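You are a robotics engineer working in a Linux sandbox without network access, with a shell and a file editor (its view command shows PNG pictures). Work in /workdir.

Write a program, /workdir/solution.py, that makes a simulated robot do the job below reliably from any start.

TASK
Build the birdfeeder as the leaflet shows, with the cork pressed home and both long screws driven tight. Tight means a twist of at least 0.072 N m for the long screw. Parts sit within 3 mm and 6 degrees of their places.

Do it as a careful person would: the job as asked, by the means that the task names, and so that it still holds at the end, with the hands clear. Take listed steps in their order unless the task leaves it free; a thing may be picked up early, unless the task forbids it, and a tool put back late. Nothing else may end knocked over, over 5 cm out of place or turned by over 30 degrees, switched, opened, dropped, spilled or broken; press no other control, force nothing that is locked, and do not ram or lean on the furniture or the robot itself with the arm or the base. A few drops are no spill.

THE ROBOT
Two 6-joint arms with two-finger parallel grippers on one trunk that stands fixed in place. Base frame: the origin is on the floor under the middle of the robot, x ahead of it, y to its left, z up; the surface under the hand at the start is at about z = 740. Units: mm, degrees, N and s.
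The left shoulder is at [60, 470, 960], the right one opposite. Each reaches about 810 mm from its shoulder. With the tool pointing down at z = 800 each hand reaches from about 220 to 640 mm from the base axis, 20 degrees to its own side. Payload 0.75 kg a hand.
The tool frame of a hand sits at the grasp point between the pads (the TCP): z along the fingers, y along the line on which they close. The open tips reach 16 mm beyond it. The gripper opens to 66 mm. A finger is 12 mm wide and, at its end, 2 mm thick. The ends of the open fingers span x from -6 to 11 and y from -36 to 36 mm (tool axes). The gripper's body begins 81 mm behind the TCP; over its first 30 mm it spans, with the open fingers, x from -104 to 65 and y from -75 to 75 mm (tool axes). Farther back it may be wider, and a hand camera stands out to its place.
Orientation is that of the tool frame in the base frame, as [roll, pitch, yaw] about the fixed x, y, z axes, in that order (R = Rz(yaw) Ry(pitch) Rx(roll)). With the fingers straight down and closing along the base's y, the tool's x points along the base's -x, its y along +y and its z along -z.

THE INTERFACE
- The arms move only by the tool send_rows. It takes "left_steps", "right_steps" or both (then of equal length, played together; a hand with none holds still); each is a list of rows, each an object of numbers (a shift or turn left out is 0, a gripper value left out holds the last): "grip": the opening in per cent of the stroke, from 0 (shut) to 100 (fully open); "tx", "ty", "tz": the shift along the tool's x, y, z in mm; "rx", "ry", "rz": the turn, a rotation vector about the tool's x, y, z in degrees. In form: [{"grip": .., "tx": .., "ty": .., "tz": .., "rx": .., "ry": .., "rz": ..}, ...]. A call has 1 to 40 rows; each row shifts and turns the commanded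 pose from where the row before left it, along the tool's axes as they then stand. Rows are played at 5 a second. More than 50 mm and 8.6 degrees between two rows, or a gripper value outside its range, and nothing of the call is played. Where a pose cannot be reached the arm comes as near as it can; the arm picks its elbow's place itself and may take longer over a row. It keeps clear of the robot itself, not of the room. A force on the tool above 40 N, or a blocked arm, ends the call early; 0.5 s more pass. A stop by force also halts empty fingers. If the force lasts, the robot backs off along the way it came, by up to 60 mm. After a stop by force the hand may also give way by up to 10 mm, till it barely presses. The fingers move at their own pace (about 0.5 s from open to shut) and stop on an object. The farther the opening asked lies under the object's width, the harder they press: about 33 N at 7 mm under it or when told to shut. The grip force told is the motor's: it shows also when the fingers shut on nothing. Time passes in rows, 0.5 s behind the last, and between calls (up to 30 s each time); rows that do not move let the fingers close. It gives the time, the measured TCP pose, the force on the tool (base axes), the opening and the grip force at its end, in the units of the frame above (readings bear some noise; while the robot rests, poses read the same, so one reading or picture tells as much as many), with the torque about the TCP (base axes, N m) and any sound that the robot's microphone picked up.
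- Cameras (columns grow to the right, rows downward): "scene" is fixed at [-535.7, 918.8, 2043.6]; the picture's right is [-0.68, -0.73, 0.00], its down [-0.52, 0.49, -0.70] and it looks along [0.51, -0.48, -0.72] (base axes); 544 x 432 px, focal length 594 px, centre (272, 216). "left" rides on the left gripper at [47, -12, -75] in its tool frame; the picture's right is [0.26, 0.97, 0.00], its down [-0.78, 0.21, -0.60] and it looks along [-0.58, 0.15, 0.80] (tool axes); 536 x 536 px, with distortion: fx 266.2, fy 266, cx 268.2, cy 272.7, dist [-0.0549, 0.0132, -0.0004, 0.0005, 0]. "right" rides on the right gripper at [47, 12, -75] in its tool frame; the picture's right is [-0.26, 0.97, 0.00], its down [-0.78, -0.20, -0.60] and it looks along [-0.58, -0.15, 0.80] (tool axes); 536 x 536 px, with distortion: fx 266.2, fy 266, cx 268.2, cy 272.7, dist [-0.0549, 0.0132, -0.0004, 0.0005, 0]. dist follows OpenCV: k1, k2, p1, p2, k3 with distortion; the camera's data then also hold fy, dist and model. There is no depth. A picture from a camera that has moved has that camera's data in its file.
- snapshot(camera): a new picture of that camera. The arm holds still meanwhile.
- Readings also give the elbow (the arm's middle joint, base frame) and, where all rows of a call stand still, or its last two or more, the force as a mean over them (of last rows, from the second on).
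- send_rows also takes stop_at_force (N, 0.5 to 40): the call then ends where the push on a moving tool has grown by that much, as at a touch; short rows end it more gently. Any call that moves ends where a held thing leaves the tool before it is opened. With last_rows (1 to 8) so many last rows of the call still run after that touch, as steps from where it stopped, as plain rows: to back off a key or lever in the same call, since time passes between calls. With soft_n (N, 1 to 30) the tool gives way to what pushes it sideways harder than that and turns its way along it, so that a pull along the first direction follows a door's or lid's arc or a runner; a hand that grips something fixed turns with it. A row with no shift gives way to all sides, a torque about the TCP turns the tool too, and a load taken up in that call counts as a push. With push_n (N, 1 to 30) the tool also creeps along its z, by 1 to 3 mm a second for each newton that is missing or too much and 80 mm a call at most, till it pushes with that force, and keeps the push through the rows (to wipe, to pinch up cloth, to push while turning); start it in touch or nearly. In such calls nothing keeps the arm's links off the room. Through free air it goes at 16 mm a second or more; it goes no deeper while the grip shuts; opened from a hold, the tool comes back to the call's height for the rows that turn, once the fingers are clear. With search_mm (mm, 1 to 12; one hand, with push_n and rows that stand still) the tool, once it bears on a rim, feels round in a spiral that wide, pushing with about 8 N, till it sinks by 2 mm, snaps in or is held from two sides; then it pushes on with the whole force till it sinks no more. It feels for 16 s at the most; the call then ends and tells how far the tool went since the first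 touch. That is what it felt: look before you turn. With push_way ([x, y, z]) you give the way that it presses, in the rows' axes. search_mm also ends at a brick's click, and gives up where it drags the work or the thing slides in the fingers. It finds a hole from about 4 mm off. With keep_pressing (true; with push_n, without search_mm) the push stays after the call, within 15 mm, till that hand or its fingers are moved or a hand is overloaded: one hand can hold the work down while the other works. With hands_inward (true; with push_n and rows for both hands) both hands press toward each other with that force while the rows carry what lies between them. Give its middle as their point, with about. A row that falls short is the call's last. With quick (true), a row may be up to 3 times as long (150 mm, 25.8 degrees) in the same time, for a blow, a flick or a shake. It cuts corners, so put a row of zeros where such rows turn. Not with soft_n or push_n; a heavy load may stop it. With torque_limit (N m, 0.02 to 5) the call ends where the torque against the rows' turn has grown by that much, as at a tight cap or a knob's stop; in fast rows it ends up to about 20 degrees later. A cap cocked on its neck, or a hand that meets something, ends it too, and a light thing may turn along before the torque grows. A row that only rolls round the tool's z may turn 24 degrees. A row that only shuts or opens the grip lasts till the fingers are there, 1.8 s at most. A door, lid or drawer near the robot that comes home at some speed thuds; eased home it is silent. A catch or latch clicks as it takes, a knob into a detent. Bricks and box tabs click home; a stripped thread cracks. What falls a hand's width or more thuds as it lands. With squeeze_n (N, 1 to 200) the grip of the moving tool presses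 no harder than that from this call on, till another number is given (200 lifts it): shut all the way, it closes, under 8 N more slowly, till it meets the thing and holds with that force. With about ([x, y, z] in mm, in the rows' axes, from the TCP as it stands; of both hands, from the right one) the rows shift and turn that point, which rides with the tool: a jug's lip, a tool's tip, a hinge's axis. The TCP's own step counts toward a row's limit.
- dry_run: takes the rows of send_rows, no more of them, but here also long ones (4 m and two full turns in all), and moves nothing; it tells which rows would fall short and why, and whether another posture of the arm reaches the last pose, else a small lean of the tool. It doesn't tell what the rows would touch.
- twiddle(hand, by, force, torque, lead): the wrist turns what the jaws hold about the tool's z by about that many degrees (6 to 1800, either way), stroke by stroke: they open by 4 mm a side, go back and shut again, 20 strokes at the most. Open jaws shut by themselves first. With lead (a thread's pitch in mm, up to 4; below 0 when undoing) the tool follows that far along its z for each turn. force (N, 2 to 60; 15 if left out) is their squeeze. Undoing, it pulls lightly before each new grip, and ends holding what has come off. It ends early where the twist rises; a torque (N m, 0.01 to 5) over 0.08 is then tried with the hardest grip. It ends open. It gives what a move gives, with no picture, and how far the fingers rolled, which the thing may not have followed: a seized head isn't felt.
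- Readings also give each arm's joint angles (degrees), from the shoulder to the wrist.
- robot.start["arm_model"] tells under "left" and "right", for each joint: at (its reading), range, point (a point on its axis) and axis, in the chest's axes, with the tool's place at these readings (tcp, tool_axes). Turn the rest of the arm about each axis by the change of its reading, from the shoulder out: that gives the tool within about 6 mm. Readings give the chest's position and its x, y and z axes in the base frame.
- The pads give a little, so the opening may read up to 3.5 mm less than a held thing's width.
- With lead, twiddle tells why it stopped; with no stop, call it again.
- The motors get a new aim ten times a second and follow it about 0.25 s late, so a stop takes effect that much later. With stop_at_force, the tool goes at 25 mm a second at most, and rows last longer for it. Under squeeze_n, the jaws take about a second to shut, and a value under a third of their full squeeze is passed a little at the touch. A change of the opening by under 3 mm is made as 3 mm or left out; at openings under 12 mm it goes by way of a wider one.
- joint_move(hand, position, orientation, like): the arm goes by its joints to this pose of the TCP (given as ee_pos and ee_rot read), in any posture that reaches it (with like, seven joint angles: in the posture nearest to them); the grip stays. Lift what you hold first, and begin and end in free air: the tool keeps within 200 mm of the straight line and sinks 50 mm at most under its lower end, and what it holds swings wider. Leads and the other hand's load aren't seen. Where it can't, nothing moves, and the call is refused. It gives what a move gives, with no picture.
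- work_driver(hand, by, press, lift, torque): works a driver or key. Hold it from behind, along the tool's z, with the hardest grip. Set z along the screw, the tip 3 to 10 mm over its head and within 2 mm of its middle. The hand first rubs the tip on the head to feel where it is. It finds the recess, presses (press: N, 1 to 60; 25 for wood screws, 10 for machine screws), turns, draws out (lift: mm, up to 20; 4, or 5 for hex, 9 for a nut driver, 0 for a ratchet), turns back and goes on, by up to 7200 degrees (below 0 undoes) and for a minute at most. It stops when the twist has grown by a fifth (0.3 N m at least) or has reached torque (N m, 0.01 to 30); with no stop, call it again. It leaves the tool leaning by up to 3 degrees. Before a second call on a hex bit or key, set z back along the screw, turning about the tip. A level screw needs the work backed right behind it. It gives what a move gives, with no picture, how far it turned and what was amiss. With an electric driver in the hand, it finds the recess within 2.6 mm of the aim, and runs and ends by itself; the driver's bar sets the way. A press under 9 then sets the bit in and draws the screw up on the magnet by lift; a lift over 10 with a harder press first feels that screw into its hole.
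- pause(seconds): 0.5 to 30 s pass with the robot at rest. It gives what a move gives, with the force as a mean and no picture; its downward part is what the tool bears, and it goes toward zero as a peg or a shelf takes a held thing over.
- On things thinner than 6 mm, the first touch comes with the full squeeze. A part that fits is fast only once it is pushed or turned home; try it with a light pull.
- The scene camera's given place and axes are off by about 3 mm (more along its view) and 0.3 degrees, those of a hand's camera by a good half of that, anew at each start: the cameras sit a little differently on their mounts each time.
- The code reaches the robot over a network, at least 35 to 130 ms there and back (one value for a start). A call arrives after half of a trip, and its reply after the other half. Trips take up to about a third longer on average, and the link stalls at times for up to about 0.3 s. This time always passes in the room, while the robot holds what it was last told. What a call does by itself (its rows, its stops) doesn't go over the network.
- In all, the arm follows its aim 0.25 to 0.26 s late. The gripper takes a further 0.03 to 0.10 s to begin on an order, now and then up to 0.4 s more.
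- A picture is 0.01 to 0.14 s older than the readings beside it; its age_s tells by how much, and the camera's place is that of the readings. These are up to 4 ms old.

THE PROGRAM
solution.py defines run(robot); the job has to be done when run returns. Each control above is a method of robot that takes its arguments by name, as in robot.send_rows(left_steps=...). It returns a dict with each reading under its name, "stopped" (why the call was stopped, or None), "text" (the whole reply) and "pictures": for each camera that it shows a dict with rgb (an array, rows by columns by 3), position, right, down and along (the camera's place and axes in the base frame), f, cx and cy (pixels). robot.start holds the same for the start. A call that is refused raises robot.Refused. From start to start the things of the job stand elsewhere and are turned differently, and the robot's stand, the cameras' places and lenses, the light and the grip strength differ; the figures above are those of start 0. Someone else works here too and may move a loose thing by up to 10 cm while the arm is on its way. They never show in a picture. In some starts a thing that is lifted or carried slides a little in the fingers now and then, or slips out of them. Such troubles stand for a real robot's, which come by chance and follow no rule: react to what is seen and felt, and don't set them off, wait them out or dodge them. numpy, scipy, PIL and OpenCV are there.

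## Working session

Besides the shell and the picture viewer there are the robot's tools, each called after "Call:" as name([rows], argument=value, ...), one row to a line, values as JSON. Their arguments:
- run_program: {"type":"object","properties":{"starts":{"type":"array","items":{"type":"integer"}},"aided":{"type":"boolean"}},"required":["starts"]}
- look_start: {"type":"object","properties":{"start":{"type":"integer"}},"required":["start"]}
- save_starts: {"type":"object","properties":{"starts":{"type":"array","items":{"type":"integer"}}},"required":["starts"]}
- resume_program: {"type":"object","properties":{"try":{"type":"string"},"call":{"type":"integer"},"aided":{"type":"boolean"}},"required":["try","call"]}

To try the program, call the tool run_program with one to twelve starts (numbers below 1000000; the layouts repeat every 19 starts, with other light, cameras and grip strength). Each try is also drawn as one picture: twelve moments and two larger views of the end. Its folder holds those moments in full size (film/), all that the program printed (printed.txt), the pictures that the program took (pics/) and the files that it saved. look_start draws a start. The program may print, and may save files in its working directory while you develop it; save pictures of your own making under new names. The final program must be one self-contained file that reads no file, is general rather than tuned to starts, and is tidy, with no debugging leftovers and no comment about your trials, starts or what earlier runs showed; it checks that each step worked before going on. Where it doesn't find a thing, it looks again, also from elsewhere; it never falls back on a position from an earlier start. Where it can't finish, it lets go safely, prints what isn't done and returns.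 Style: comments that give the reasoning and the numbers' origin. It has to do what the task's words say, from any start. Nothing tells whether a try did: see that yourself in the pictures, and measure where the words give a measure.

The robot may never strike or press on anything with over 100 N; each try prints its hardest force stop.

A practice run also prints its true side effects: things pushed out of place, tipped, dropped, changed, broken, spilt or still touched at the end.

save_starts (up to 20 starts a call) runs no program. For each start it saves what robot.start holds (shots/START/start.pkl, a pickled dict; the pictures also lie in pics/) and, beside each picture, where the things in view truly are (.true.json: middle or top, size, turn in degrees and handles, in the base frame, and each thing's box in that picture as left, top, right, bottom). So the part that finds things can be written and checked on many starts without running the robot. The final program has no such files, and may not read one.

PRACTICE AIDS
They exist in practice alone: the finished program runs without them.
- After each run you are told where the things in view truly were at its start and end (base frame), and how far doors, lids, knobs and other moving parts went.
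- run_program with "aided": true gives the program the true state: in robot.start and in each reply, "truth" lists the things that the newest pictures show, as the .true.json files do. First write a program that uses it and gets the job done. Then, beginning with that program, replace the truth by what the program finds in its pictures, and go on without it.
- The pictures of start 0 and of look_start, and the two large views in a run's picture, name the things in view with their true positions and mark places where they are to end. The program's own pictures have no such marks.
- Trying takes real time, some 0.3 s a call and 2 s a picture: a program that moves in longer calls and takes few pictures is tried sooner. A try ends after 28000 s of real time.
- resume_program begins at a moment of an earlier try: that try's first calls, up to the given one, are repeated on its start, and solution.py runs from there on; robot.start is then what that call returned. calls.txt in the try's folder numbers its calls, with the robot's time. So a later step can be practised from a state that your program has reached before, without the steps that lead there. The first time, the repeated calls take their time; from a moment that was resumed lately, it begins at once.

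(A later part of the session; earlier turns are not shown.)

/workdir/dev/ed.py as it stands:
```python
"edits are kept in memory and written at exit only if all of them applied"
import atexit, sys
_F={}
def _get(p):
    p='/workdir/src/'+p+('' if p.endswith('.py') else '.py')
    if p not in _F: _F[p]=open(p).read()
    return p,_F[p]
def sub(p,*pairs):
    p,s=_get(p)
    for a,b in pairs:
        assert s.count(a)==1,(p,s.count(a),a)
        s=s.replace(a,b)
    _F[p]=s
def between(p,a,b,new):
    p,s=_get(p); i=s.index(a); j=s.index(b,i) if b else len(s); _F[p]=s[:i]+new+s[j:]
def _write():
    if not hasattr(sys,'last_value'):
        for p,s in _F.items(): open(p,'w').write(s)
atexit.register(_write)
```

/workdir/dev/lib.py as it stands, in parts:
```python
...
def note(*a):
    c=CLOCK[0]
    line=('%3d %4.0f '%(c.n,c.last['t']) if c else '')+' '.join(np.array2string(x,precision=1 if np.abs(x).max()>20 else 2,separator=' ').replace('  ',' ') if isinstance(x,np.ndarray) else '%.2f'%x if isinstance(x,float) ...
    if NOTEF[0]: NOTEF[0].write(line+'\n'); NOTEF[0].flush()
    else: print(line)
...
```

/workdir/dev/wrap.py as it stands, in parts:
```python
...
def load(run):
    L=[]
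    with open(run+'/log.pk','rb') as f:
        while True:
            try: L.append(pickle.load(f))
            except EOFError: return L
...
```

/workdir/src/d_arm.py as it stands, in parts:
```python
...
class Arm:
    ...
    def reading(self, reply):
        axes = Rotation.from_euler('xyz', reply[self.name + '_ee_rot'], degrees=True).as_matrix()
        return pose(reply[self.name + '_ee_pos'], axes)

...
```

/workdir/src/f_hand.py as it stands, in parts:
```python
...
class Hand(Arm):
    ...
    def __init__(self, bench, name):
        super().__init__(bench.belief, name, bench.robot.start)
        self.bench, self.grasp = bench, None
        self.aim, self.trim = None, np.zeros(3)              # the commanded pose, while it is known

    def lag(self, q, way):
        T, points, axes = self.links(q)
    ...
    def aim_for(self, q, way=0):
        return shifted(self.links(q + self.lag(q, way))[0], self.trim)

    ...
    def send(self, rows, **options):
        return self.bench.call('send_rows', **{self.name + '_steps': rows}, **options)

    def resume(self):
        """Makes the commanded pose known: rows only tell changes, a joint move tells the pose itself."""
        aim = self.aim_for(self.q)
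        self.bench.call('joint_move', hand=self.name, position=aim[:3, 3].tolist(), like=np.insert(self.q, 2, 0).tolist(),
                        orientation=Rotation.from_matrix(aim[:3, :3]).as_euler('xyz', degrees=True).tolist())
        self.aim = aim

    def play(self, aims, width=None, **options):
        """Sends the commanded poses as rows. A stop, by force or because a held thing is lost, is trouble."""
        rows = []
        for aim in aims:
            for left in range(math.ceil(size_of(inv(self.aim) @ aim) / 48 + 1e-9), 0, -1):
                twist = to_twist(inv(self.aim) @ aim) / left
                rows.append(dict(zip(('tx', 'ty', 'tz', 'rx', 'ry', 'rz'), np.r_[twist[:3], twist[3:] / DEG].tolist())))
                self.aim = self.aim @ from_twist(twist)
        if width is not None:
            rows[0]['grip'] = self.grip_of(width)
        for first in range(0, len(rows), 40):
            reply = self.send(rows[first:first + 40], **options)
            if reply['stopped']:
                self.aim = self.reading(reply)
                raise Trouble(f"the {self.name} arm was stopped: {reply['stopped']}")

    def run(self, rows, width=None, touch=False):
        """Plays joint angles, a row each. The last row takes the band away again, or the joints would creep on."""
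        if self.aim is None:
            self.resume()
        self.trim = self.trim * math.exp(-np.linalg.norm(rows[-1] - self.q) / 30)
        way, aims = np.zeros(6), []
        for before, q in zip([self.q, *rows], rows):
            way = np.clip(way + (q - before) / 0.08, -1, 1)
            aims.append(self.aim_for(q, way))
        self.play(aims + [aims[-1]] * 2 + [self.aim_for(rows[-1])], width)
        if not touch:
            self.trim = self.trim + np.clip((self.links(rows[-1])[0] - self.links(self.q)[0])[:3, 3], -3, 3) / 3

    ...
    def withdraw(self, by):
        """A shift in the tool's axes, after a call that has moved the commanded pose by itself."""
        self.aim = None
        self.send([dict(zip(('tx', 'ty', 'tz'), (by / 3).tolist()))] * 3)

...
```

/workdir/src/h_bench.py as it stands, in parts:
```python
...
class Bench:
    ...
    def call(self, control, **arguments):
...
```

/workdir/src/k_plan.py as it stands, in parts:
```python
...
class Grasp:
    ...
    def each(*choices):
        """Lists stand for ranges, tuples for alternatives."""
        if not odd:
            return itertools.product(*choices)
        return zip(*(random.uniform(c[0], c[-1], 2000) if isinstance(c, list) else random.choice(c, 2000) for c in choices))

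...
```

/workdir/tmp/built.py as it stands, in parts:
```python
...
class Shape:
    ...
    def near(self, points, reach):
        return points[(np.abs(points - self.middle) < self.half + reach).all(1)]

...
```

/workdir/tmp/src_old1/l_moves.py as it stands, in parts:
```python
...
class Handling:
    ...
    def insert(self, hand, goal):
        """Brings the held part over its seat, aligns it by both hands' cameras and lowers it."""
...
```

```bash
cd /workdir; cat > tmp/e.py <<'EOF'
exec(open('dev/ed.py').read())
sub('f_hand.py',
("""        self.aim, self.trim = None, np.zeros(3)              # the commanded pose, while it is known
""", """        self.aim, self.trim = None, np.zeros(3)              # the commanded pose, while it is known
        self.played = 0                                      # rows since it was last told outright
"""),
("""        return self.bench.call('send_rows', **{self.name + '_steps': rows}, **options)
""", """        \"\"\"Where the robot stops, cuts a row short or presses by itself, its commanded pose is no longer known.\"\"\"
        reply = self.bench.call('send_rows', **{self.name + '_steps': rows}, **options)
        self.played += len(rows)
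        if options or reply['stopped'] or 'out of reach' in reply['text']:
            self.aim = None
        return reply
"""),
("""        aim = self.aim_for(self.q)
        self.bench.call('joint_move', hand=self.name, position=aim[:3, 3].tolist(), like=np.insert(self.q, 2, 0).tolist(),
                        orientation=Rotation.from_matrix(aim[:3, :3]).as_euler('xyz', degrees=True).tolist())
        self.aim = aim
""", """        aim = self.aim_for(self.q)
        try:
            self.bench.call('joint_move', hand=self.name, position=aim[:3, 3].tolist(), like=np.insert(self.q, 2, 0).tolist(),
                            orientation=Rotation.from_matrix(aim[:3, :3]).as_euler('xyz', degrees=True).tolist())
            self.aim, self.played = aim, 0
        except Trouble:
            note('resume refused')  # DEV
            self.aim, self.played = aim if self.aim is None else self.aim, math.inf
"""),
("""    def play(self, aims, width=None, **options):
        \"\"\"Sends the commanded poses as rows. A stop, by force or because a held thing is lost, is trouble.\"\"\"
        rows = []
""", """    def play(self, aims, width=None):
        \"\"\"Sends the commanded poses as rows. A stop, by force or because a held thing is lost, is trouble.\"\"\"
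        if self.aim is None:
            self.resume()
        rows = []
"""),
("""            reply = self.send(rows[first:first + 40], **options)
            if reply['stopped']:
                self.aim = self.reading(reply)
                raise""", """            reply = self.send(rows[first:first + 40])
            if reply['stopped']:
                raise"""),
("""        \"\"\"Plays joint angles, a row each. The last row takes the band away again, or the joints would creep on.\"\"\"
        if self.aim is None:
            self.resume()
""", """        \"\"\"Plays joint angles, a row each. The last row takes the band away again, or the joints would creep on.
        Over hundreds of rows the robot's sum of them drifts from ours, so in free air it is set right now and then.\"\"\"
        if self.played > 150 and not touch:
            self.aim = self.aim if self.played == math.inf else None
            self.resume()
"""),
("""        self.aim = None
        self.send([dict(zip""", """        self.aim = None
        self.send([dict(zip"""),
)
sub('f_hand.py', ("""            self.aim = self.aim if self.played == math.inf else None
""", ""))
EOF
python tmp/e.py; grep -n "=====\|TROUBLE\|heard\|find perch\|grip\|plan" runs/028_start71/notes.txt | head -60; sed -n 1,60p dev/tr.py
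```

```text
15: 34   97 find perch rack 0.30 0.52 [316.7 242.6 740. ] 90.49
20: 34   97 find perch 0.50 0.32 [250.7 209.5 746. ] 107.68
21: 34   97 find perch 0.49 0.30 [375.4 245.3 746. ] 89.36
22: 34   97 find perch 0.14 0.39 [611.5 562.5 746. ] -0.20
23: 34   97 find perch 0.17 0.34 [669.7 562.5 746. ] -0.05
24: 34   97 find perch 0.14 0.38 [562. 562.5 746. ] -0.11
25: 34   97 find perch 0.12 0.41 [504.7 562.6 746. ] -0.06
26: 34   97 find perch 0.11 0.38 [460.1 562.2 746. ] 0.15
27: 34   97 find perch 0.11 0.37 [475.8 562.2 746. ] 0.14
28: 34   97 find perch 0.13 0.34 [713.5 562.2 746. ] -0.23
31: 34   97 ===== the base
33: 34   97 plan wedge left cost 5.49 grasp [-3.96 19.99 0.7 ]  goal [427.9 -5.9 756. ] 100.18 0
38: 40  135 grip wedge 38.80 [-1.08 0.86 -0.35 -0.28 -0.  -0.25]
55: 58  168 ===== the base
57: 58  168 plan perch left cost 6.92 grasp [-18.7 12.4 177.8]  goal [370. 440. 746.] 135.00 0.00
62: 65  198 grip perch 10.50 [-0.27 -0.67 0.34 0.19 0.11 0.23]
66: 75  220 ===== the base
73: 82  241 grip base 7.70 [ 1.45 -0.22 0.55 0.19 0.17 0.03]
76: 88  253 ===== the perch
77: 88  253 plan perch left cost 6.18 grasp [ 0. 12. 0.]  goal [437.1 13.1 756. ] 90.76 0
82: 95  273 grip perch 10.50 [ 0.02 -0.2  0.39 -0.11 0.22 -0.03]
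100:114  308 ===== the perch
101:114  308 plan perch left cost 7.28 grasp [-16.  0.  0.]  goal [248.5 11. 755.9] 90.95 0
106:120  324 grip perch 10.50 [ 0.66 -0.68 0.69 0.14 -0.04 0.1 ]
146:159  405 TROUBLE the perch the perch does not go in
147:160  408 ===== the perch
148:160  408 plan perch left cost 3.28 grasp [-16.  0.  0.]  goal [405. 280. 746.] 90.00 0.00
151:168  426 ===== the perch
152:168  426 plan perch left cost 7.67 grasp [ -0.  25.1 -178.2]  goal [248.7 11.1 755.9] 90.99 0
157:175  446 grip perch 10.50 [-0.16 0.84 0.41 0.15 -0.04 0.02]
159:178  454 TROUBLE the perch the left arm was stopped: stopped in row 18 (left hand): the held thing left the tool; the commanded pose is now the measured one
160:178  454 ===== the perch
161:179  458 heard thud, thud
163:184  466 find perch 0.05 0.35 [180.7 188.8 746. ] 89.81
164:184  466 find perch 0.06 0.32 [183.5 142.6 746. ] 90.41
165:184  466 TROUBLE the perch it is out of reach
166:184  466 ===== the perch
167:184  466 TROUBLE the perch it is out of reach
168:184  466 ===== the perch
169:184  466 TROUBLE the perch it is out of reach
170:184  466 ===== the perch
171:184  466 TROUBLE the perch it is out of reach
172:184  466 ===== the perch
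173:184  466 TROUBLE the perch it is out of reach
174:184  466 ===== the perch
175:184  466 TROUBLE the perch it is out of reach
176:184  466 ===== the perch
"python dev/tr.py RUN first last names [all]: notes merged with the truth (centre in the base's true frame or, with @, the room's)"
import sys, glob, pickle, numpy as np, re
sys.path.insert(0,'/workdir/dev')
import wrap as W
run=glob.glob('/workdir/runs/'+sys.argv[1]+'*')[0]; a,b=int(sys.argv[2]),int(sys.argv[3]); names=sys.argv[4].split(',')
L=W.load(run); N=open(run+'/notes.txt').read().split('\n')
first=int(N[0].split()[0]) if L[0][2]['t']>0 else 0
notes={}
for l in N:
    m=re.match(r'\s*(\d+)\s+(\d+) (.*)',l)
    if m and (len(sys.argv)>5 or not re.match(r'  see(?!.*MOVED)|  settle|watch',m[3])): notes.setdefault(int(m[1]),[]).append(re.sub(r' +',' ',m[3]))
base=None; prev=None
for n in range(max(first,0),min(b+1,len(L)+first)):
    name,k,r=L[n-first]; tr=r.get('truth',[])
    for t in tr:
        if t['name']=='feeder base': base=t
    if n<a: continue
    out=[]
    for nm in names:
        for t in tr:
            if nm.strip('@') in t['name'] and 'yaw' in t and 'driver' not in t['name'].replace(nm.strip('@'),'') :
                c=np.array(t['centre']); yaw=t['yaw']
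                if '@' not in nm:
                    y=np.radians((base['yaw']+180)%180-180 if base['yaw']>0 else base['yaw']); d=c-base['centre']
                    if np.hypot(*d[:2])>200: continue
                    c=[d[0]*np.cos(y)+d[1]*np.sin(y),-d[0]*np.sin(y)+d[1]*np.cos(y),c[2]-740]; yaw=(yaw-base['yaw']+90)%180-90
                out.append('%s(%.0f %.0f %.0f y%.0f t%s)'%(nm[:3],*c,yaw,t.get('tilt')))
    s=' '.join(out); show=s!=prev; prev=s
    if n in notes or show: print(n,name[:4],'; '.join(notes.get(n,[]))[:170],('|| '+s) if show else '')
```

```bash
cd /workdir; python dev/tr.py 028_start71 55 128 @perch all | cut -c1-230 | grep -v "settle\|watch" | head -70
```

```text
55 send  || @pe(250 210 746 y-73 t34) @pe(379 244 746 y-91 t79)
58 snap  see lr base 4258 [-0.46 -0.31 -0.01 -0. 0.03 -0.06];  see lr wedge 537 [ 0.44 0.05 0.39 0.17 0.18 -0.17]; seated? wedge [0.52 0.24 0.65] [ 0.5 0.14 0.41 0.21 0.16 -0.17] 
61 snap  see l perch 221 [ 4.87 0.13 -0.1 -0. 0.01 0.09] 
62 send  || @pe(241 239 746 y-73 t33) @pe(379 244 746 y-91 t79)
65 send grip perch 10.50 [-0.27 -0.67 0.34 0.19 0.11 0.23] || @pe(240 239 746 y-72 t35) @pe(379 244 746 y-91 t79)
66 send  || @pe(241 238 771 y-72 t35) @pe(379 244 746 y-91 t79)
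67 snap  see l perch MOVED 0 > 191 [-0.14 0.02 -0.08 0.11 2.43 1.2 ] 
68 send  || @pe(350 458 769 y-45 t43) @pe(379 244 746 y-91 t79)
69 snap  see l perch MOVED 177 > 248 [-0.07 0.16 -0.55 0. -1.12 0.09] || @pe(351 458 769 y-45 t43) @pe(379 244 746 y-91 t79)
70 send  || @pe(352 459 746 y-45 t42) @pe(379 244 746 y-91 t79)
71 send  || @pe(351 459 746 y-45 t42) @pe(379 244 746 y-91 t79)
72 send  || @pe(354 461 746 y-45 t8) @pe(379 244 746 y-91 t79)
75 snap  see l perch 268 [-0.29 -3.84 -0.04 -0. 0. 0.37]; ===== the base; way 1.16 [338. 10.] []; drag left 1.81 [41.5 71. 34.5] 14 
78 snap  see l base 2202 [-0.75 -0.83 -0.16 0.01 -0.03 -0.02] 
82 send grip base 7.70 [ 1.45 -0.22 0.55 0.19 0.17 0.03] 
88 snap  see l base 2092 [-0.31 -0.62 -0.19 -0. -0.02 0.24]; dragged [343.1 11.9 740. ] 90.76; ===== the perch; plan perch left cost 6.18 grasp [ 0. 12. 0.] goal [437.1 13.1 756. 
91 snap  see l perch 230 [ 1.73 -2.04 -0.03 -0. -0. 0.44] 
95 send grip perch 10.50 [ 0.02 -0.2 0.39 -0.11 0.22 -0.03] 
96 send  || @pe(354 461 746 y-45 t8) @pe(378 244 771 y-91 t79)
97 snap  see l perch 235 [ 0.06 -0.16 -0.06 -0.19 -0.01 0.11] 
99 send  || @pe(354 461 746 y-45 t8) @pe(434 9 786 y-90 t87)
101 snap  see lr base 2873 [ 0.38 0.67 -0.11 0.02 0.03 -0.06];  see lr perch 472 [-0.05 -0.03 0.15 0.05 0.06 -0.03];  off [-1.1 5.8 29.6 0.2 -0.1 -0. ] sd [0.36 0.11 0.22 1.33 0.1 
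102 send  || @pe(354 461 746 y-45 t8) @pe(435 5 775 y-90 t86)
104 snap  see lr base 2713 [-0.13 0.03 -0.05 -0. 0.02 0. ];  see lr perch 443 [-0.04 -0.01 0.04 0.03 -0.01 -0.02];  off [-5.24 3.49 19.31 -0.29 2.58 -0.47] sd [0.24 0.09 0.17 1.33 
106 send  || @pe(354 461 746 y-45 t8) @pe(436 10 757 y-90 t87)
108 snap  see lr base 2353 [ 0.74 -0.09 0.13 0.01 -0. 0.23];  see lr perch MOVED 300 > 368 [-6.51 -0.06 0.83 0.01 -0.94 0.17];  off [-7.94 -0.4 1.54 0.19 -0.79 0.02] sd [0.42 0.13 
110 send  || @pe(354 461 746 y-45 t8) @pe(435 10 756 y-90 t79)
114 snap  see lr base 3697 [ 0.13 -0.22 0.06 -0. 0.02 -0.02];  see lr perch 492 [ 0.3 0.31 0.08 -0. 0.04 0. ]; seated? perch [0.28 0.31 0.15] [ 0.27 0.28 0.1 -0.02 0.05 -0. ]; === 
116 snap  see l perch 298 [ 0. 0.24 0.11 -0. -0. -0.01] 
120 send grip perch 10.50 [ 0.66 -0.68 0.69 0.14 -0.04 0.1 ] 
121 send  || @pe(354 461 771 y-46 t8) @pe(435 10 756 y-90 t79)
122 snap  see l perch 287 [ 0.09 -0.04 -0.02 0. -0.13 -0.04] 
123 send  || @pe(354 462 771 y-46 t8) @pe(435 10 756 y-90 t79)
128 snap  see lr base 2036 [ 0.09 0.41 -0.35 0.02 0. 0. ];  see lr perch MOVED 322 > 414 [-0.58 -0.16 -0.51 0.08 0.3 -0.09];  off [-1.1 -7.5 31.2 0.1 0.4 0. ] sd [1.67 0.22 0.25 2 
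```

```bash
cd /workdir; cat src/e_view.py src/i_find.py; sed -n 57,66p runs/028_start71/notes.txt | cut -c1-150
```

```text
# ----------------------------------------------------------------------------
# Pictures: a thing's pose is measured by laying its shape's edges on the picture's edges.
# ----------------------------------------------------------------------------
def given_pose(picture):
    axes = np.c_[picture['right'], picture['down'], picture['along']]
    return pose(picture['position'], Rotation.from_matrix(axes).as_matrix())


class Lens:
    def __init__(self, picture):
        self.size = np.asarray(picture['rgb']).shape[1::-1]
        self.focal = np.array([picture['f'], picture.get('fy', picture['f'])], float)
        self.centre = np.array([picture['cx'], picture['cy']], float)
        self.dist = np.array(picture.get('dist', np.zeros(5)), float)

    def project(self, points):
        z = np.maximum(points[:, 2], 1.0)
        x, y = np.clip(points[:, 0] / z, -2, 2), np.clip(points[:, 1] / z, -2, 2)
        k1, k2, p1, p2, k3 = self.dist
        r2 = x * x + y * y
        gain = 1 + r2 * (k1 + r2 * (k2 + r2 * k3))
        return np.stack([x * gain + 2 * p1 * x * y + p2 * (r2 + 2 * x * x),
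                         y * gain + 2 * p2 * x * y + p1 * (r2 + 2 * y * y)], 1) * self.focal + self.centre

    def rays(self, pixels):
        matrix = np.array([[self.focal[0], 0, self.centre[0]], [0, self.focal[1], self.centre[1]], [0, 0, 1]])
        return np.c_[cv2.undistortPoints(np.asarray(pixels, float)[:, None], matrix, self.dist)[:, 0], np.ones(len(pixels))]


class Edges:
    """Samples of a shape's edges as a camera sees them from the pose T."""

    def __init__(self, lens, rows, T, step):
        self.rows = rows
        points = apply(T, rows[:, :3])
        self.pixel = lens.project(points)
        flow = np.stack([lens.project(points + 0.01 * T[:3, k]) - self.pixel for k in range(3)], 1) * 100
        along = np.einsum('nk,nkp->np', rows[:, 3:6], flow)
        self.normal = unit(along) @ np.array([[0., 1], [-1, 0]])
        across = np.einsum('nkp,np->nk', flow, self.normal)
        # Pixels across the edge for each unit of a twist in the shape's axes.
        self.J = np.c_[across, np.cross(rows[:, :3], across)]
        # Samples closer than 4 pixels share their noise.
        self.share = np.minimum(np.linalg.norm(along, axis=1) * step / 4, 1.5)
        self.zoom = np.linalg.norm(across, axis=1)

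    def weights(self, trust):
        """A sample scatters by 0.6 pixels; a whole line is off by 0.15 pixels and 0.08 mm besides, and a
        round thing's outline, which its shading blurs, by twice that."""
        weight = trust * self.share / 0.6 ** 2
        line = np.unique(self.rows[:, 12], return_inverse=True)[1]
        bias = np.hypot(0.15, 0.08 * self.zoom) * (1 + (self.rows[:, 12] < 0))
        return weight / (1 + np.bincount(line, weight)[line] * bias ** 2)


class Viewpoint:
    """A hand's camera at the joint angles q, with the picture's area that its own fingers cover."""

    def __init__(self, arm, q, width):
        self.arm, self.lens, self.q = arm, arm.lens, q
        self.blocked = np.ones(self.lens.size[::-1], np.uint8)
        self.blocked[4:-4, 4:-4] = 0
        for points in arm.fingers(width):
            # Grown by 1.2 mm for the camera's uncertain place on the hand.
            grown = np.vstack([points + s * 1.2 * axis for s in SIGNS for axis in (EX, EY, EZ)])
            self.cover(self.blocked, apply(inv(arm.camera_on_hand()), grown))

    def cover(self, mask, points):
        """Marks the outline of a convex body, given by points in the camera's frame, with a rim of 2 pixels."""
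        outline = cv2.convexHull((points[:, :2] / np.maximum(points[:, 2:], 3)).astype(np.float32))[:, 0]
        outline = np.linspace(outline, np.roll(outline, -1, 0), 5, endpoint=False, axis=1).reshape(-1, 2)
        outline = np.rint(self.lens.project(np.c_[outline, np.ones(len(outline))] * 10)).astype(np.int32)
        cv2.fillPoly(mask, [outline], 1)
        cv2.polylines(mask, [outline], True, 1, 5)

    def pose(self):
        return self.arm.pose(self.q) @ self.arm.camera_on_hand()

    def locate(self):
        T, J = self.arm.locate(self.q)
        T = T @ self.arm.camera_on_hand()
        J[:, self.arm.block.start + 18:self.arm.block.start + 24] += adjoint(T)
        return T, J

    def shows(self, points):
        """Which points, in the camera's frame, fall on the free part of the picture."""
        u, v = np.clip(np.rint(self.lens.project(points)).astype(int), 0, np.array(self.lens.size) - 1).T
        return (points[:, 2] > 10) & (self.blocked[v, u] == 0)

    def visible(self, shape, T, screens=(), stride=1):
        """The edge samples in sight; screens are other shapes with their poses in the camera's frame."""
        eye = inv(T)[:3, 3]
        rows = shape.edges(eye)[::stride]
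        rows = rows[self.shows(apply(T, rows[:, :3]))]
        lifted = rows[:, :3] + 0.4 * unit(eye - rows[:, :3]) + 0.2 * (rows[:, 6:9] + rows[:, 9:12])
        for other, To, margin in [(shape, T, -0.15)] + [(other, To, 0.3) for other, To in screens]:
            if len(rows):
                back = inv(To)
                keep = ~other.hides(back[:3, 3], apply(back @ T, lifted), margin)
                rows, lifted = rows[keep], lifted[keep]
        return rows


class Match:
    """A fitted pose in the camera's frame. weight and pull: the normal equations of the edges alone.
    support: the share of the expected edges that the picture shows there. length: those, in pixels."""

    def __init__(self, T, weight, pull, support, length):
        self.T, self.weight, self.pull, self.support, self.length = T, weight, pull, support, length


class View(Viewpoint):
    def __init__(self, arm, picture, q, width):
        super().__init__(arm, q, width)
        self.image = cv2.GaussianBlur(np.asarray(picture['rgb'], np.float32), (0, 0), 0.6)
        # Most of a picture is plain, so its median slope is the camera's grain.
        slope = np.linalg.norm(self.image[::4, 2::4] - self.image[::4, :-2:4][:, :self.image[:, 2::4].shape[1]], axis=2) / 2
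        self.grain = float(np.median(slope[self.blocked[::4, 2::4] == 0]))

    def colours(self):
        """How well each pixel fits each colour class, from 0 to 255. The log ratios of red to green and of
        green to blue do not depend on the light; the grey of table and wall gives the camera's cast."""
        log = np.log(self.image + 6)
        u, v = log[..., 0] - log[..., 1], log[..., 1] - log[..., 2]
        grey = (np.abs(u - 0.04) < 0.15) & (np.abs(v - 0.09) < 0.15) & (self.image[..., 1] > 50) & (self.blocked == 0)
        u, v = (u - np.median(u[grey]), v - np.median(v[grey])) if grey.sum() > 2000 else (u - 0.04, v - 0.09)

        def ramp(value, none, full):
            return np.clip((value - none) / (full - none), 0, 1)

        fits = {'wood': ramp(u, 0.22, 0.34) * ramp(v - u, -0.3, -0.1) * ramp(v - u, 0.35, 0.22),
                'pale': ramp(v, 0.08, 0.2) * ramp(u, 0, 0.08) * ramp(u, 0.4, 0.3) * ramp(v - u, 0.4, 0.25),
                'green': ramp(u, -0.06, -0.16) * ramp(v, 0, 0.1), 'red': ramp(u - v, 0.3, 0.6),
                'grey': ramp(np.hypot(u, v), 0.26, 0.12)}
        return {name: np.uint8(255 * fit) for name, fit in fits.items()}

    def edgels(self):
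        """The picture's edge pixels: the row and column of each, its ray, that of the next along its edge, and its clearness."""
        gx, gy = (cv2.Sobel(self.image, cv2.CV_32F, dx, 1 - dx, scale=1 / 8) for dx in (1, 0))
        xx, xy, yy = (gx * gx).sum(2), (gx * gy).sum(2), (gy * gy).sum(2)
        slope, across = np.sqrt(xx + yy), np.arctan2(2 * xy, xx - yy) / 2
        v, u = np.nonzero((slope > 1.5 + 1.5 * self.grain) & (self.blocked == 0))
        cos, sin, here = np.cos(across[v, u]), np.sin(across[v, u]), slope[v, u]
        du, dv = np.rint(cos).astype(int), np.rint(sin).astype(int)
        crest = (here > slope[v - dv, u - du]) & (here >= slope[v + dv, u + du])
        strength = here[crest] - 1 - 1.2 * self.grain
        return ((v[crest], u[crest]), self.lens.rays(np.c_[u, v][crest]), self.lens.rays(np.c_[u - sin, v + cos][crest]),
                strength / (strength + 6))

    def slopes(self, edges, reach):
        """The colour's slope across each sample, from -reach to reach pixels in half pixels."""
        steps = np.arange(-reach - 0.5, reach + 0.6, 0.5)
        along = edges.normal @ np.array([[0., 1], [-1, 0]])
        profile = 0
        for side in (-1.2, 0, 1.2):
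            at = ((edges.pixel + side * along)[:, None] + steps[:, None] * edges.normal[:, None]).astype(np.float32)
            profile = profile + cv2.remap(self.image, at, None, cv2.INTER_CUBIC, borderMode=cv2.BORDER_REPLICATE) / 3
        return np.linalg.norm(profile[:, 2:] - profile[:, :-2], axis=2)

    def peaks(self, edges, reach):
        """The places of the slope's peaks across each sample, and how clearly each is an edge (0 to 1)."""
        slope = self.slopes(edges, reach + 0.5)
        before, here, after = slope[:, :-2], slope[:, 1:-1], slope[:, 2:]
        strength = np.where((here > before) & (here >= after), np.maximum(here - 1 - 1.2 * self.grain, 0), 0)
        offset = 0.25 * (before - after) / np.minimum(before - 2 * here + after, -1e-6)
        return np.arange(-reach, reach + 0.1, 0.5) + np.clip(offset, -0.25, 0.25), strength / (strength + 6)

    def nearest(self, edges, tolerance):
        offset, clear = self.peaks(edges, int(2 * tolerance + 1))
        trust = clear / (1 + (offset / tolerance) ** 2) ** 2
        best = np.arange(len(trust)), trust.argmax(1)
        return offset[best], trust[best]

    def refine(self, shape, T, rows, expected, prior, tolerances):
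        """Gauss-Newton steps; the prior holds what the edges leave free."""
        for tolerance in tolerances:
            edges = Edges(self.lens, rows, T, shape.step)
            offset, trust = self.nearest(edges, tolerance)
            weight = edges.weights(trust) * min(1, 0.8 / tolerance) ** 2
            H, pull = edges.J.T @ (weight[:, None] * edges.J), edges.J.T @ (weight * offset)
            step = np.linalg.solve(H + prior, pull - prior @ to_twist(inv(expected) @ T))
            T = T @ from_twist(step)
        shown = trust @ edges.share
        return Match(T, H, pull - H @ step, shown / max(edges.share.sum(), 1e-6) / self.arm.clarity, 4 * shown)

    def match(self, shape, expected, doubt, screens=(), guess=None, search=8.0):
        """The best fit near the expected pose, whose covariance is doubt. Parallel edges make many wrong
        fits, so poses are drawn at random around the best so far, up to some `search` pixels, till that
        brings nothing better: once where the doubt spans two pixels, four times where it spans eight."""
        T = expected if guess is None else guess
        prior = np.linalg.inv(doubt + np.diag(spread(0.05, 0.02) ** 2))
        random = np.random.default_rng(0)
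        best, idle, patience = -np.inf, 0, 1
        while idle < patience:
            rows = self.visible(shape, T, screens)
            if len(rows) < 8:
                return None
            few = rows[::1 + len(rows) // 250]
            edges = Edges(self.lens, few, T, shape.step * len(rows) / len(few))
            moves = edges.J.T @ edges.J / len(few)
            scatter = np.linalg.inv(prior / 4 + moves / search ** 2)
            wide = math.sqrt(np.trace(moves @ scatter))
            starts = [T] + (self.draw(edges, T, scatter, moves, wide, random) if wide > 1.5 else [])
            fits = [self.refine(shape, start, few, expected, prior, (2, 1.3, 0.8)) for start in starts]
            errors = [to_twist(inv(expected) @ fit.T) for fit in fits]
            # One standard deviation against the prior counts as much as a pixel and a half of edge.
            merit = [fit.length * len(rows) / len(few) - 1.5 * e @ prior @ e for fit, e in zip(fits, errors)]
            idle = 0 if max(merit) > best + 0.03 * abs(max(merit)) + 1 else idle + 1
            best, T, patience = max(best, *merit), fits[int(np.argmax(merit))].T, min(int(wide / 4), 4)
        rows = self.visible(shape, T, screens)
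        return self.refine(shape, T, rows, expected, prior, (1, 0.7, 0.7)) if len(rows) >= 8 else None

    def draw(self, edges, T, scatter, moves, wide, random):
        """Up to four distinct poses that lay the samples on edges, each draw narrower than the one before."""
        reach = int(2 * wide + 3)
        clear = self.peaks(edges, reach)[1].astype(np.float32)
        twists = random.standard_normal((2000, 6)) @ np.linalg.cholesky(scatter).T * random.uniform(0.2, 1, (2000, 1))
        for blur, count in ((max(wide / 8, 1), 16), (max(wide / 16, 0.8), 10), (0.7, 4)):
            table = cv2.GaussianBlur(cv2.dilate(clear, np.ones((1, 1 + 2 * int(2 * blur)))), (0, 1), 2 * blur)
            place = np.clip(np.rint(2 * (twists @ edges.J.T + reach)).astype(int), 0, table.shape[1] - 1)
            twists, best = twists[np.argsort(-(table[np.arange(len(table)), place] @ edges.share))], []
            while len(best) < count and len(twists):
                best.append(twists[0])
                twists = twists[(((twists - best[-1]) @ moves) * (twists - best[-1])).sum(1) > (1.5 * blur) ** 2]
            narrow = np.linalg.cholesky(np.linalg.inv(np.linalg.inv(scatter) + moves / blur ** 2))
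            twists = np.repeat(best, 100, 0) + random.standard_normal((100 * len(best), 6)) @ narrow.T * 0.7
        return [T @ from_twist(twist) for twist in best]


# ----------------------------------------------------------------------------
# Finding things. Edges and colours of several views are laid on level planes over the table: at a
# thing's own height the views agree. Its pattern is then slid and turned over these planes.
# ----------------------------------------------------------------------------
CELL, STOREY = 3.0, 4.0   # mm between the cells, and between the planes


@functools.lru_cache(None)
def pattern(kind, rest):
    """In a resting pose: points of the level edges seen from above with their tangents, points inside the
    thing, and points around it."""
    shape, T, random = kind.shape, kind.rests[rest], np.random.default_rng(0)
    eye = apply(inv(T), (0, 0, 5000))
    rows = shape.edges(eye)
    rows = rows[~shape.hides(eye, rows[:, :3] + unit(eye) + 0.2 * (rows[:, 6:9] + rows[:, 9:12]))]
    points, tangents = apply(T, rows[:, :3]), rows[:, 3:6] @ T[:3, :3].T
    level = random.permutation(np.flatnonzero(np.abs(tangents[:, 2]) < 0.5))[:110]
    cloud = shape.middle + (shape.half + 12) * random.uniform(-1, 1, (40000, 3))
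    placed = apply(T, cloud)
    placed[:, 2] = np.rint(placed[:, 2] / (2 * STOREY)) * 2 * STOREY
    depth = np.where(placed[:, 2] > 0, shape.distance(apply(inv(T), placed)), np.inf)
    return points[level], tangents[level], placed[depth < -1.2][:30], placed[(depth > 7) & (depth < 12)][:30]


class Chart:
    """The evidence of some views for things whose middle lies between the corners low and high. What the
    known solids cover counts as unseen, so that nothing is found twice."""

    def __init__(self, views, low, high, known=(), reach=125.0, blur=2.0):
        self.views, self.blur, self.rim = views, blur, int(reach / CELL)
        self.low = np.array(low, float)
        self.size = 4 * ((np.array(high) - self.low) // (4 * CELL)).astype(int) + 4
        self.corner, self.extent = self.low - self.rim * CELL, self.size + 2 * self.rim
        self.cameras, self.free, self.memory, rows = [view.pose() for view in views], [], {}, []
        for view, T in zip(views, self.cameras):
            blocked = view.blocked.copy()
            for shape, at in known:
                for prism in shape.prisms:
                    points = apply(inv(T) @ at, prism.corners)
                    if points[:, 2].max() > 10:
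                        view.cover(blocked, points)
            self.free.append(1 - blocked)
            pixel, ray, onward, clear = view.edgels
            ray, onward = ray @ T[:3, :3].T, onward @ T[:3, :3].T
            use = (ray[:, 2] < -0.25) & (blocked[pixel] == 0)
            run = ray[use, :2] / -ray[use, 2:]
            step = onward[use, :2] / -onward[use, 2:] - run
            angle, length = 2 * np.arctan2(step[:, 1], step[:, 0]), np.linalg.norm(step, axis=1) * clear[use]
            rows.append(np.float32(np.c_[np.tile(T[:3, 3], (len(run), 1)), run, length * np.cos(angle), length * np.sin(angle)]))
        self.edgels = np.vstack(rows)

    @staticmethod
    def trust(drop, run):
        """The weight of a sight that runs so far sideways for each millimetre that it drops."""
        return (drop > 20) * np.minimum(330 / np.maximum(drop, 20), 1.2) ** 2 / (1 + (run ** 2).sum(1)) ** 1.5

    def lay_out(self, images, z):
        """The weighted sum of an image for each view over a plane. Every fourth cell is projected."""
        if ('sights', z) not in self.memory:
            coarse = -(-self.extent // 4)
            grid = self.corner + CELL * (4 * np.stack(np.indices(coarse), -1).reshape(-1, 2) + 1.5)
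            self.memory['sights', z] = sights = []
            for view, T in zip(self.views, self.cameras):
                drop, points = T[2, 3] - TABLE - z, apply(inv(T), np.c_[grid, np.full(len(grid), TABLE + z)])
                weight = self.trust(drop, (grid - T[:2, 3]) / max(drop, 20)) * (points[:, 2] > 10)
                sights.append([part.astype(np.float32).reshape(*coarse, -1) for part in (view.lens.project(points), weight)])
        total = 0
        for image, free, sight in zip(images, self.free, self.memory['sights', z]):
            pixels, weight = (cv2.resize(part, None, fx=4, fy=4) for part in sight)
            total = total + weight * cv2.remap(np.float32(image * free), pixels, None, cv2.INTER_LINEAR)
        return total[:self.extent[0], :self.extent[1]]

    def plane(self, name, z):
        """'seen': the sum of the views' weights. 'edges': two planes, for the cosine and the sine of twice
        an edge's heading, in which clutter cancels. Any other name: the share of that colour."""
        if (name, z) in self.memory:
            return self.memory[name, z]
        if name == 'seen':
            plane = self.lay_out([1] * len(self.views), z) + 0.12
        elif name == 'edges':
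            eye, run, drop = self.edgels[:, :2], self.edgels[:, 3:5], self.edgels[:, 2] - TABLE - z
            cell = np.rint((eye + run * drop[:, None] - self.corner) / CELL).astype(int)
            inside = ((cell >= 0) & (cell < self.extent)).all(1)
            weight = (self.trust(drop, run) * drop)[inside] * 2.5 * self.blur / CELL ** 2
            sums = [np.bincount(cell[inside] @ (self.extent[1], 1), weight * part, self.extent.prod())
                    for part in self.edgels[inside, 5:].T]
            plane = np.array([cv2.GaussianBlur(part.reshape(self.extent), (0, 0), self.blur / CELL) for part in sums])
            plane /= self.plane('seen', 2 * STOREY * round(z / (2 * STOREY)))
            plane = (plane / np.sqrt(0.3 + (plane ** 2).sum(0))).astype(np.float32)
        else:
            plane = self.lay_out([view.colours[name] for view in self.views], z) / 255 / self.plane('seen', z)
        self.memory[name, z] = plane
        return plane

    def scores(self, kind, rest, yaw):
        def add(total, plane, point, share):
            i, j = np.clip(np.rint(point[:2] / CELL).astype(int), -self.rim, self.rim) + self.rim
            cv2.scaleAdd(plane[i:i + self.size[0], j:j + self.size[1]], share, total, total)

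        points, tangents, inside, around = (p @ turn(EZ, yaw).T for p in pattern(kind, rest))
        edge, colour = np.zeros((2, *self.size), np.float32)
        for point, tangent in zip(points, tangents):
            angle = 2 * math.atan2(tangent[1], tangent[0])
            for plane, share in zip(self.plane('edges', STOREY * round(point[2] / STOREY)), (math.cos(angle), math.sin(angle))):
                add(edge, plane, point, share / len(points))
        for cloud, share in ((inside, 1), (around, -0.5)):
            for point in cloud:
                add(colour, self.plane(kind.colour, point[2]), point, share / len(cloud))
        return np.maximum(edge, 0) * np.maximum(colour, 0)

    def places(self, kind, count, yaws=(0, 180)):
        """The likeliest poses, best first, with their scores. The yaw goes in steps of 5 mm at the thing's ends."""
        yaws = np.arange(yaws[0], min(yaws[0] + kind.symmetry, yaws[1]), min(15, 300 / kind.shape.half[:2].max()))
        tries = list(itertools.product(range(len(kind.rests)), yaws))
        best, which = np.zeros(self.size, np.float32), np.zeros(self.size, int)
        for k, (rest, yaw) in enumerate(tries):
            score = self.scores(kind, rest, yaw)
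            which[score > best] = k
            best = np.maximum(best, score)
        peaks = np.argwhere((best == cv2.dilate(best, np.ones((9, 9)))) & (best > 0.005))
        found = []
        for peak in peaks[np.argsort(-best[tuple(peaks.T)])][:count]:
            rest, yaw = tries[which[tuple(peak)]]
            found.append((flat(*self.low + CELL * peak, TABLE, yaw) @ kind.rests[rest], best[tuple(peak)]))
        return found
 58  168 plan perch left cost 6.92 grasp [-18.7 12.4 177.8]  goal [370. 440. 746.] 135.00 0.00
 61  191   see l perch  221 [ 4.87 0.13 -0.1 -0.  0.01 0.09]
 63  194   see l perch  268 [-0.  -0.06 -0.03 0.  0.  0.03]
 63  194   settle [-0.72 1.45 0.01]
 64  197   settle [-0.86 -0.28 -0.27]
 65  198 grip perch 10.50 [-0.27 -0.67 0.34 0.19 0.11 0.23]
 67  201   see l perch MOVED 0 > 191 [-0.14 0.02 -0.08 0.11 2.43 1.2 ]
 69  210   see l perch MOVED 177 > 248 [-0.07 0.16 -0.55 0.  -1.12 0.09]
 75  220   see l perch  268 [-0.29 -3.84 -0.04 -0.  0.  0.37]
 75  220 ===== the base
```

```bash
cd /workdir; cat > dev/ev.py <<'EOF'
"python dev/ev.py RUNPREFIX...: things that moved while no hand was near, and things that left the tool"
import sys, glob, numpy as np
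sys.path.insert(0,'/workdir/dev')
import wrap as W
for pre in sys.argv[1:]:
  for run in sorted(glob.glob('/workdir/runs/'+pre+'*')):
    try: L=W.load(run)
    except Exception as e: continue
    last={}; near={}
    for n,(name,k,r) in enumerate(L):
        hands=[np.array(r[h+'_ee_pos']) for h in ('left','right') if h+'_ee_pos' in r]
        if 'left the tool' in (r.get('stopped') or ''): print(run[-11:],n,'t',r['t'],'LEFT TOOL',r['stopped'][:30],[h.round() for h in hands])
        for t in r.get('truth',[]):
            c=t.get('centre') or t.get('top')
            if c is None: continue
            c=np.array(c,float); key=t['name']
            if key in last:
                d=np.linalg.norm(c-last[key][0])
                if d>10 and near[key]>60 and min([np.linalg.norm(h-c) for h in hands]+[999])>60 and abs(c[2]-last[key][0][2])<3 and not any(s in key for s in ('xx',)):
                    print(run[-11:],n,'t',r['t'],key,last[key][0].round(),'->',c.round(),'d %.0f'%d,'yaw',last[key][1],t.get('yaw'),'near %.0f'%near[key])
            last[key]=(c,t.get('yaw')); near[key]=999
        for key in last:
            for h in hands: near[key]=min(near[key],np.linalg.norm(h-last[key][0]))
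EOF
python dev/ev.py 02 2>&1 | awk '{k=$1" "$2; c[k]++; if(c[k]==1) l[++m]=$0; kk[m]=k} END{for(i=1;i<=m;i++){split(l[i],a," "); if(c[a[1]" "a[2]]<3) print l[i]}}' | cut -c1-170 | head -50
```

```text
020_start20 0 t 1043.9 feeder gable [338. 113. 806.] -> [340. -37. 806.] d 150 yaw -90.0 90.0 near 999
Traceback (most recent call last):
  File "/workdir/dev/ev.py", line 20, in <module>
    print(run[-11:],n,'t',r['t'],key,last[key][0].round(),'->',c.round(),'d %.0f'%d,'yaw',last[key][1],t.get('yaw'),'near %.0f'%near[key])
                          ~^^^^^
KeyError: 't'
```

```bash
cd /workdir; cat > dev/ev.py <<'EOF'
"python dev/ev.py RUNPREFIX...: things that moved while no hand was near, and things that left the tool"
import sys, glob, numpy as np
sys.path.insert(0,'/workdir/dev')
import wrap as W
for pre in sys.argv[1:]:
  for run in sorted(glob.glob('/workdir/runs/'+pre+'*')):
    try: L=W.load(run)
    except Exception as e: continue
    if not isinstance(L,list) or not L or len(L[0])!=3: continue
    known={}; now=0; out=[]
    for n,(name,k,r) in enumerate(L):
        now=r.get('t',now)
        hands=[np.array(r[h+'_ee_pos']) for h in ('left','right') if h+'_ee_pos' in r]
        if 'left the tool' in (r.get('stopped') or ''): out.append('%d t%.0f LEFT TOOL %s %s'%(n,now,r['stopped'][10:30],[h.round().tolist() for h in hands]))
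        tr=[t for t in r.get('truth',[]) if t.get('centre') is not None]
        for t in tr:
            c=np.array(t['centre'],float); ks=known.setdefault(t['name'],[])
            ds=[np.linalg.norm(c-q[0]) for q in ks]
            if not ks or (min(ds)>6 and len(ks)<sum(u['name']==t['name'] for u in tr)): ks.append([c,t.get('yaw'),999]); continue
            q=ks[int(np.argmin(ds))]
            if min(ds)>10 and q[2]>115 and abs(c[2]-q[0][2])<3 and now<3000 and n>3 and min(ds)<130:
                out.append('%d t%.0f %s %s -> %s d %.0f yaw %s %s near %.0f'%(n,now,t['name'],q[0].round(),c.round(),min(ds),q[1],t.get('yaw'),q[2]))
            if min(ds)>1 or n%3==0: q[:]=[c,t.get('yaw'),999 if min(ds)<=1 else min([np.linalg.norm(h-c) for h in hands]+[999])]
        for ks in known.values():
            for q in ks:
                for h in hands: q[2]=min(q[2],np.linalg.norm(h-q[0]))
    for o in out[:3]: print(run[-11:],o)
EOF
python dev/ev.py 024 025 026 027 028 2>&1 | cut -c1-170 | head -60
```

```text
026_start20 6 t1196 feeder base [ 342. -122.  754.] -> [ 343. -156.  754.] d 34 yaw 91.0 92.0 near 121
026_start20 6 t1196 feeder perch [ 248. -123.  756.] -> [ 249. -158.  756.] d 35 yaw 91.0 92.0 near 146
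026_start20 6 t1196 feeder perch [ 437. -119.  756.] -> [ 438. -152.  756.] d 33 yaw 91.0 92.0 near 160
027_start39 239 t578 clear pane [303.  38. 812.] -> [374.  40. 812.] d 71 yaw -89.0 -89.0 near 128
027_start39 240 t578 clear pane [303.  38. 812.] -> [374.  40. 812.] d 71 yaw -89.0 -89.0 near 128
027_start39 240 t578 clear pane [374.  40. 812.] -> [303.  38. 812.] d 71 yaw -89.0 -89.0 near 999
027_start41 322 t809 clear pane [299.   6. 812.] -> [372.   5. 812.] d 73 yaw -91.0 -91.0 near 131
027_start41 323 t809 clear pane [299.   6. 812.] -> [372.   5. 812.] d 73 yaw -91.0 -91.0 near 130
027_start41 323 t809 clear pane [372.   5. 812.] -> [299.   6. 812.] d 73 yaw -91.0 -91.0 near 999
027_start42 261 t651 clear pane [303.  29. 812.] -> [376.  29. 812.] d 73 yaw -91.0 -91.0 near 132
027_start42 262 t651 clear pane [303.  29. 812.] -> [376.  29. 812.] d 73 yaw -91.0 -91.0 near 133
027_start42 262 t651 clear pane [376.  29. 812.] -> [303.  29. 812.] d 73 yaw -91.0 -91.0 near 999
027_start43 243 t601 clear pane [299.  29. 812.] -> [371.  30. 812.] d 72 yaw -89.0 -89.0 near 128
027_start43 244 t601 clear pane [299.  29. 812.] -> [371.  30. 812.] d 72 yaw -89.0 -89.0 near 128
027_start43 244 t601 clear pane [371.  30. 812.] -> [299.  29. 812.] d 72 yaw -89.0 -89.0 near 999
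027_start44 246 t610 clear pane [309.  -1. 812.] -> [380.  -2. 812.] d 71 yaw -91.0 -91.0 near 129
027_start44 247 t610 clear pane [309.  -1. 812.] -> [380.  -2. 812.] d 71 yaw -91.0 -91.0 near 127
027_start44 247 t610 clear pane [380.  -2. 812.] -> [309.  -1. 812.] d 71 yaw -91.0 -91.0 near 999
027_start45 245 t634 clear pane [307.  35. 812.] -> [380.  33. 812.] d 73 yaw -92.0 -92.0 near 130
027_start45 246 t634 clear pane [307.  35. 812.] -> [380.  33. 812.] d 73 yaw -92.0 -92.0 near 130
027_start45 246 t634 clear pane [380.  33. 812.] -> [307.  35. 812.] d 73 yaw -92.0 -92.0 near 999
027_start48 254 t634 clear pane [306.  33. 812.] -> [377.  35. 812.] d 71 yaw -89.0 -89.0 near 135
027_start48 255 t634 clear pane [306.  33. 812.] -> [377.  35. 812.] d 71 yaw -89.0 -89.0 near 134
027_start48 255 t634 clear pane [377.  35. 812.] -> [306.  33. 812.] d 71 yaw -89.0 -89.0 near 999
027_start49 91 t259 green feeder roof [ 387. -292.  761.] -> [ 331. -303.  761.] d 57 yaw -99.0 -99.0 near 198
027_start49 93 t268 green feeder roof [ 328. -304.  761.] -> [ 312. -307.  761.] d 16 yaw -99.0 -99.0 near 999
027_start49 275 t706 clear pane [302.   7. 812.] -> [374.   6. 812.] d 72 yaw -91.0 -91.0 near 133
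027_start51 250 t594 clear pane [308.  -9. 812.] -> [380. -10. 812.] d 72 yaw -91.0 -91.0 near 125
027_start51 251 t594 clear pane [308.  -9. 812.] -> [380. -10. 812.] d 72 yaw -91.0 -91.0 near 125
027_start51 251 t594 clear pane [380. -10. 812.] -> [308.  -9. 812.] d 72 yaw -91.0 -91.0 near 999
028_start59 313 t772 clear pane [306.  35. 812.] -> [379.  38. 812.] d 73 yaw -88.0 -88.0 near 128
028_start59 314 t772 clear pane [306.  35. 812.] -> [379.  38. 812.] d 73 yaw -88.0 -88.0 near 127
028_start59 314 t772 clear pane [379.  38. 812.] -> [306.  35. 812.] d 73 yaw -88.0 -88.0 near 999
028_start64 91 t254 feeder perch [414. 294. 746.] -> [388. 349. 746.] d 61 yaw -87.0 -81.0 near 999
028_start64 320 t773 clear pane [305.  30. 812.] -> [377.  29. 812.] d 72 yaw -90.0 -90.0 near 121
028_start64 321 t773 clear pane [305.  30. 812.] -> [377.  29. 812.] d 72 yaw -90.0 -90.0 near 121
028_start65 282 t666 clear pane [304.  73. 812.] -> [377.  75. 812.] d 73 yaw -89.0 -89.0 near 129
028_start65 283 t666 clear pane [304.  73. 812.] -> [377.  75. 812.] d 73 yaw -89.0 -89.0 near 128
028_start65 283 t666 clear pane [377.  75. 812.] -> [304.  73. 812.] d 73 yaw -89.0 -89.0 near 999
028_start69 41 t142 LEFT TOOL  row 1 (left hand):  [[218.0, 36.0, 778.0], [295.0, -468.0, 1069.0]]
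028_start71 178 t454 LEFT TOOL  row 18 (left hand): [[290.0, 39.0, 839.0], [367.0, -83.0, 820.0]]
028_start72 286 t687 clear pane [294.  64. 812.] -> [365.  66. 812.] d 71 yaw -88.0 -88.0 near 129
028_start72 287 t687 clear pane [294.  64. 812.] -> [365.  66. 812.] d 71 yaw -88.0 -88.0 near 129
028_start72 287 t687 clear pane [365.  66. 812.] -> [294.  64. 812.] d 71 yaw -88.0 -88.0 near 999
028_start73 234 t576 clear pane [307.  33. 812.] -> [380.  33. 812.] d 73 yaw -90.0 -90.0 near 126
028_start73 235 t576 clear pane [307.  33. 812.] -> [380.  33. 812.] d 73 yaw -90.0 -90.0 near 127
028_start73 235 t576 clear pane [380.  33. 812.] -> [307.  33. 812.] d 73 yaw -90.0 -90.0 near 999
028_start74 176 t418 LEFT TOOL  row 10 (left hand): [[399.0, 443.0, 917.0], [290.0, -474.0, 1070.0]]
028_start75 241 t596 clear pane [301.  36. 812.] -> [374.  35. 812.] d 73 yaw -91.0 -91.0 near 128
028_start75 242 t596 clear pane [301.  36. 812.] -> [374.  35. 812.] d 73 yaw -91.0 -91.0 near 129
028_start75 242 t596 clear pane [374.  35. 812.] -> [301.  36. 812.] d 73 yaw -91.0 -91.0 near 999
```

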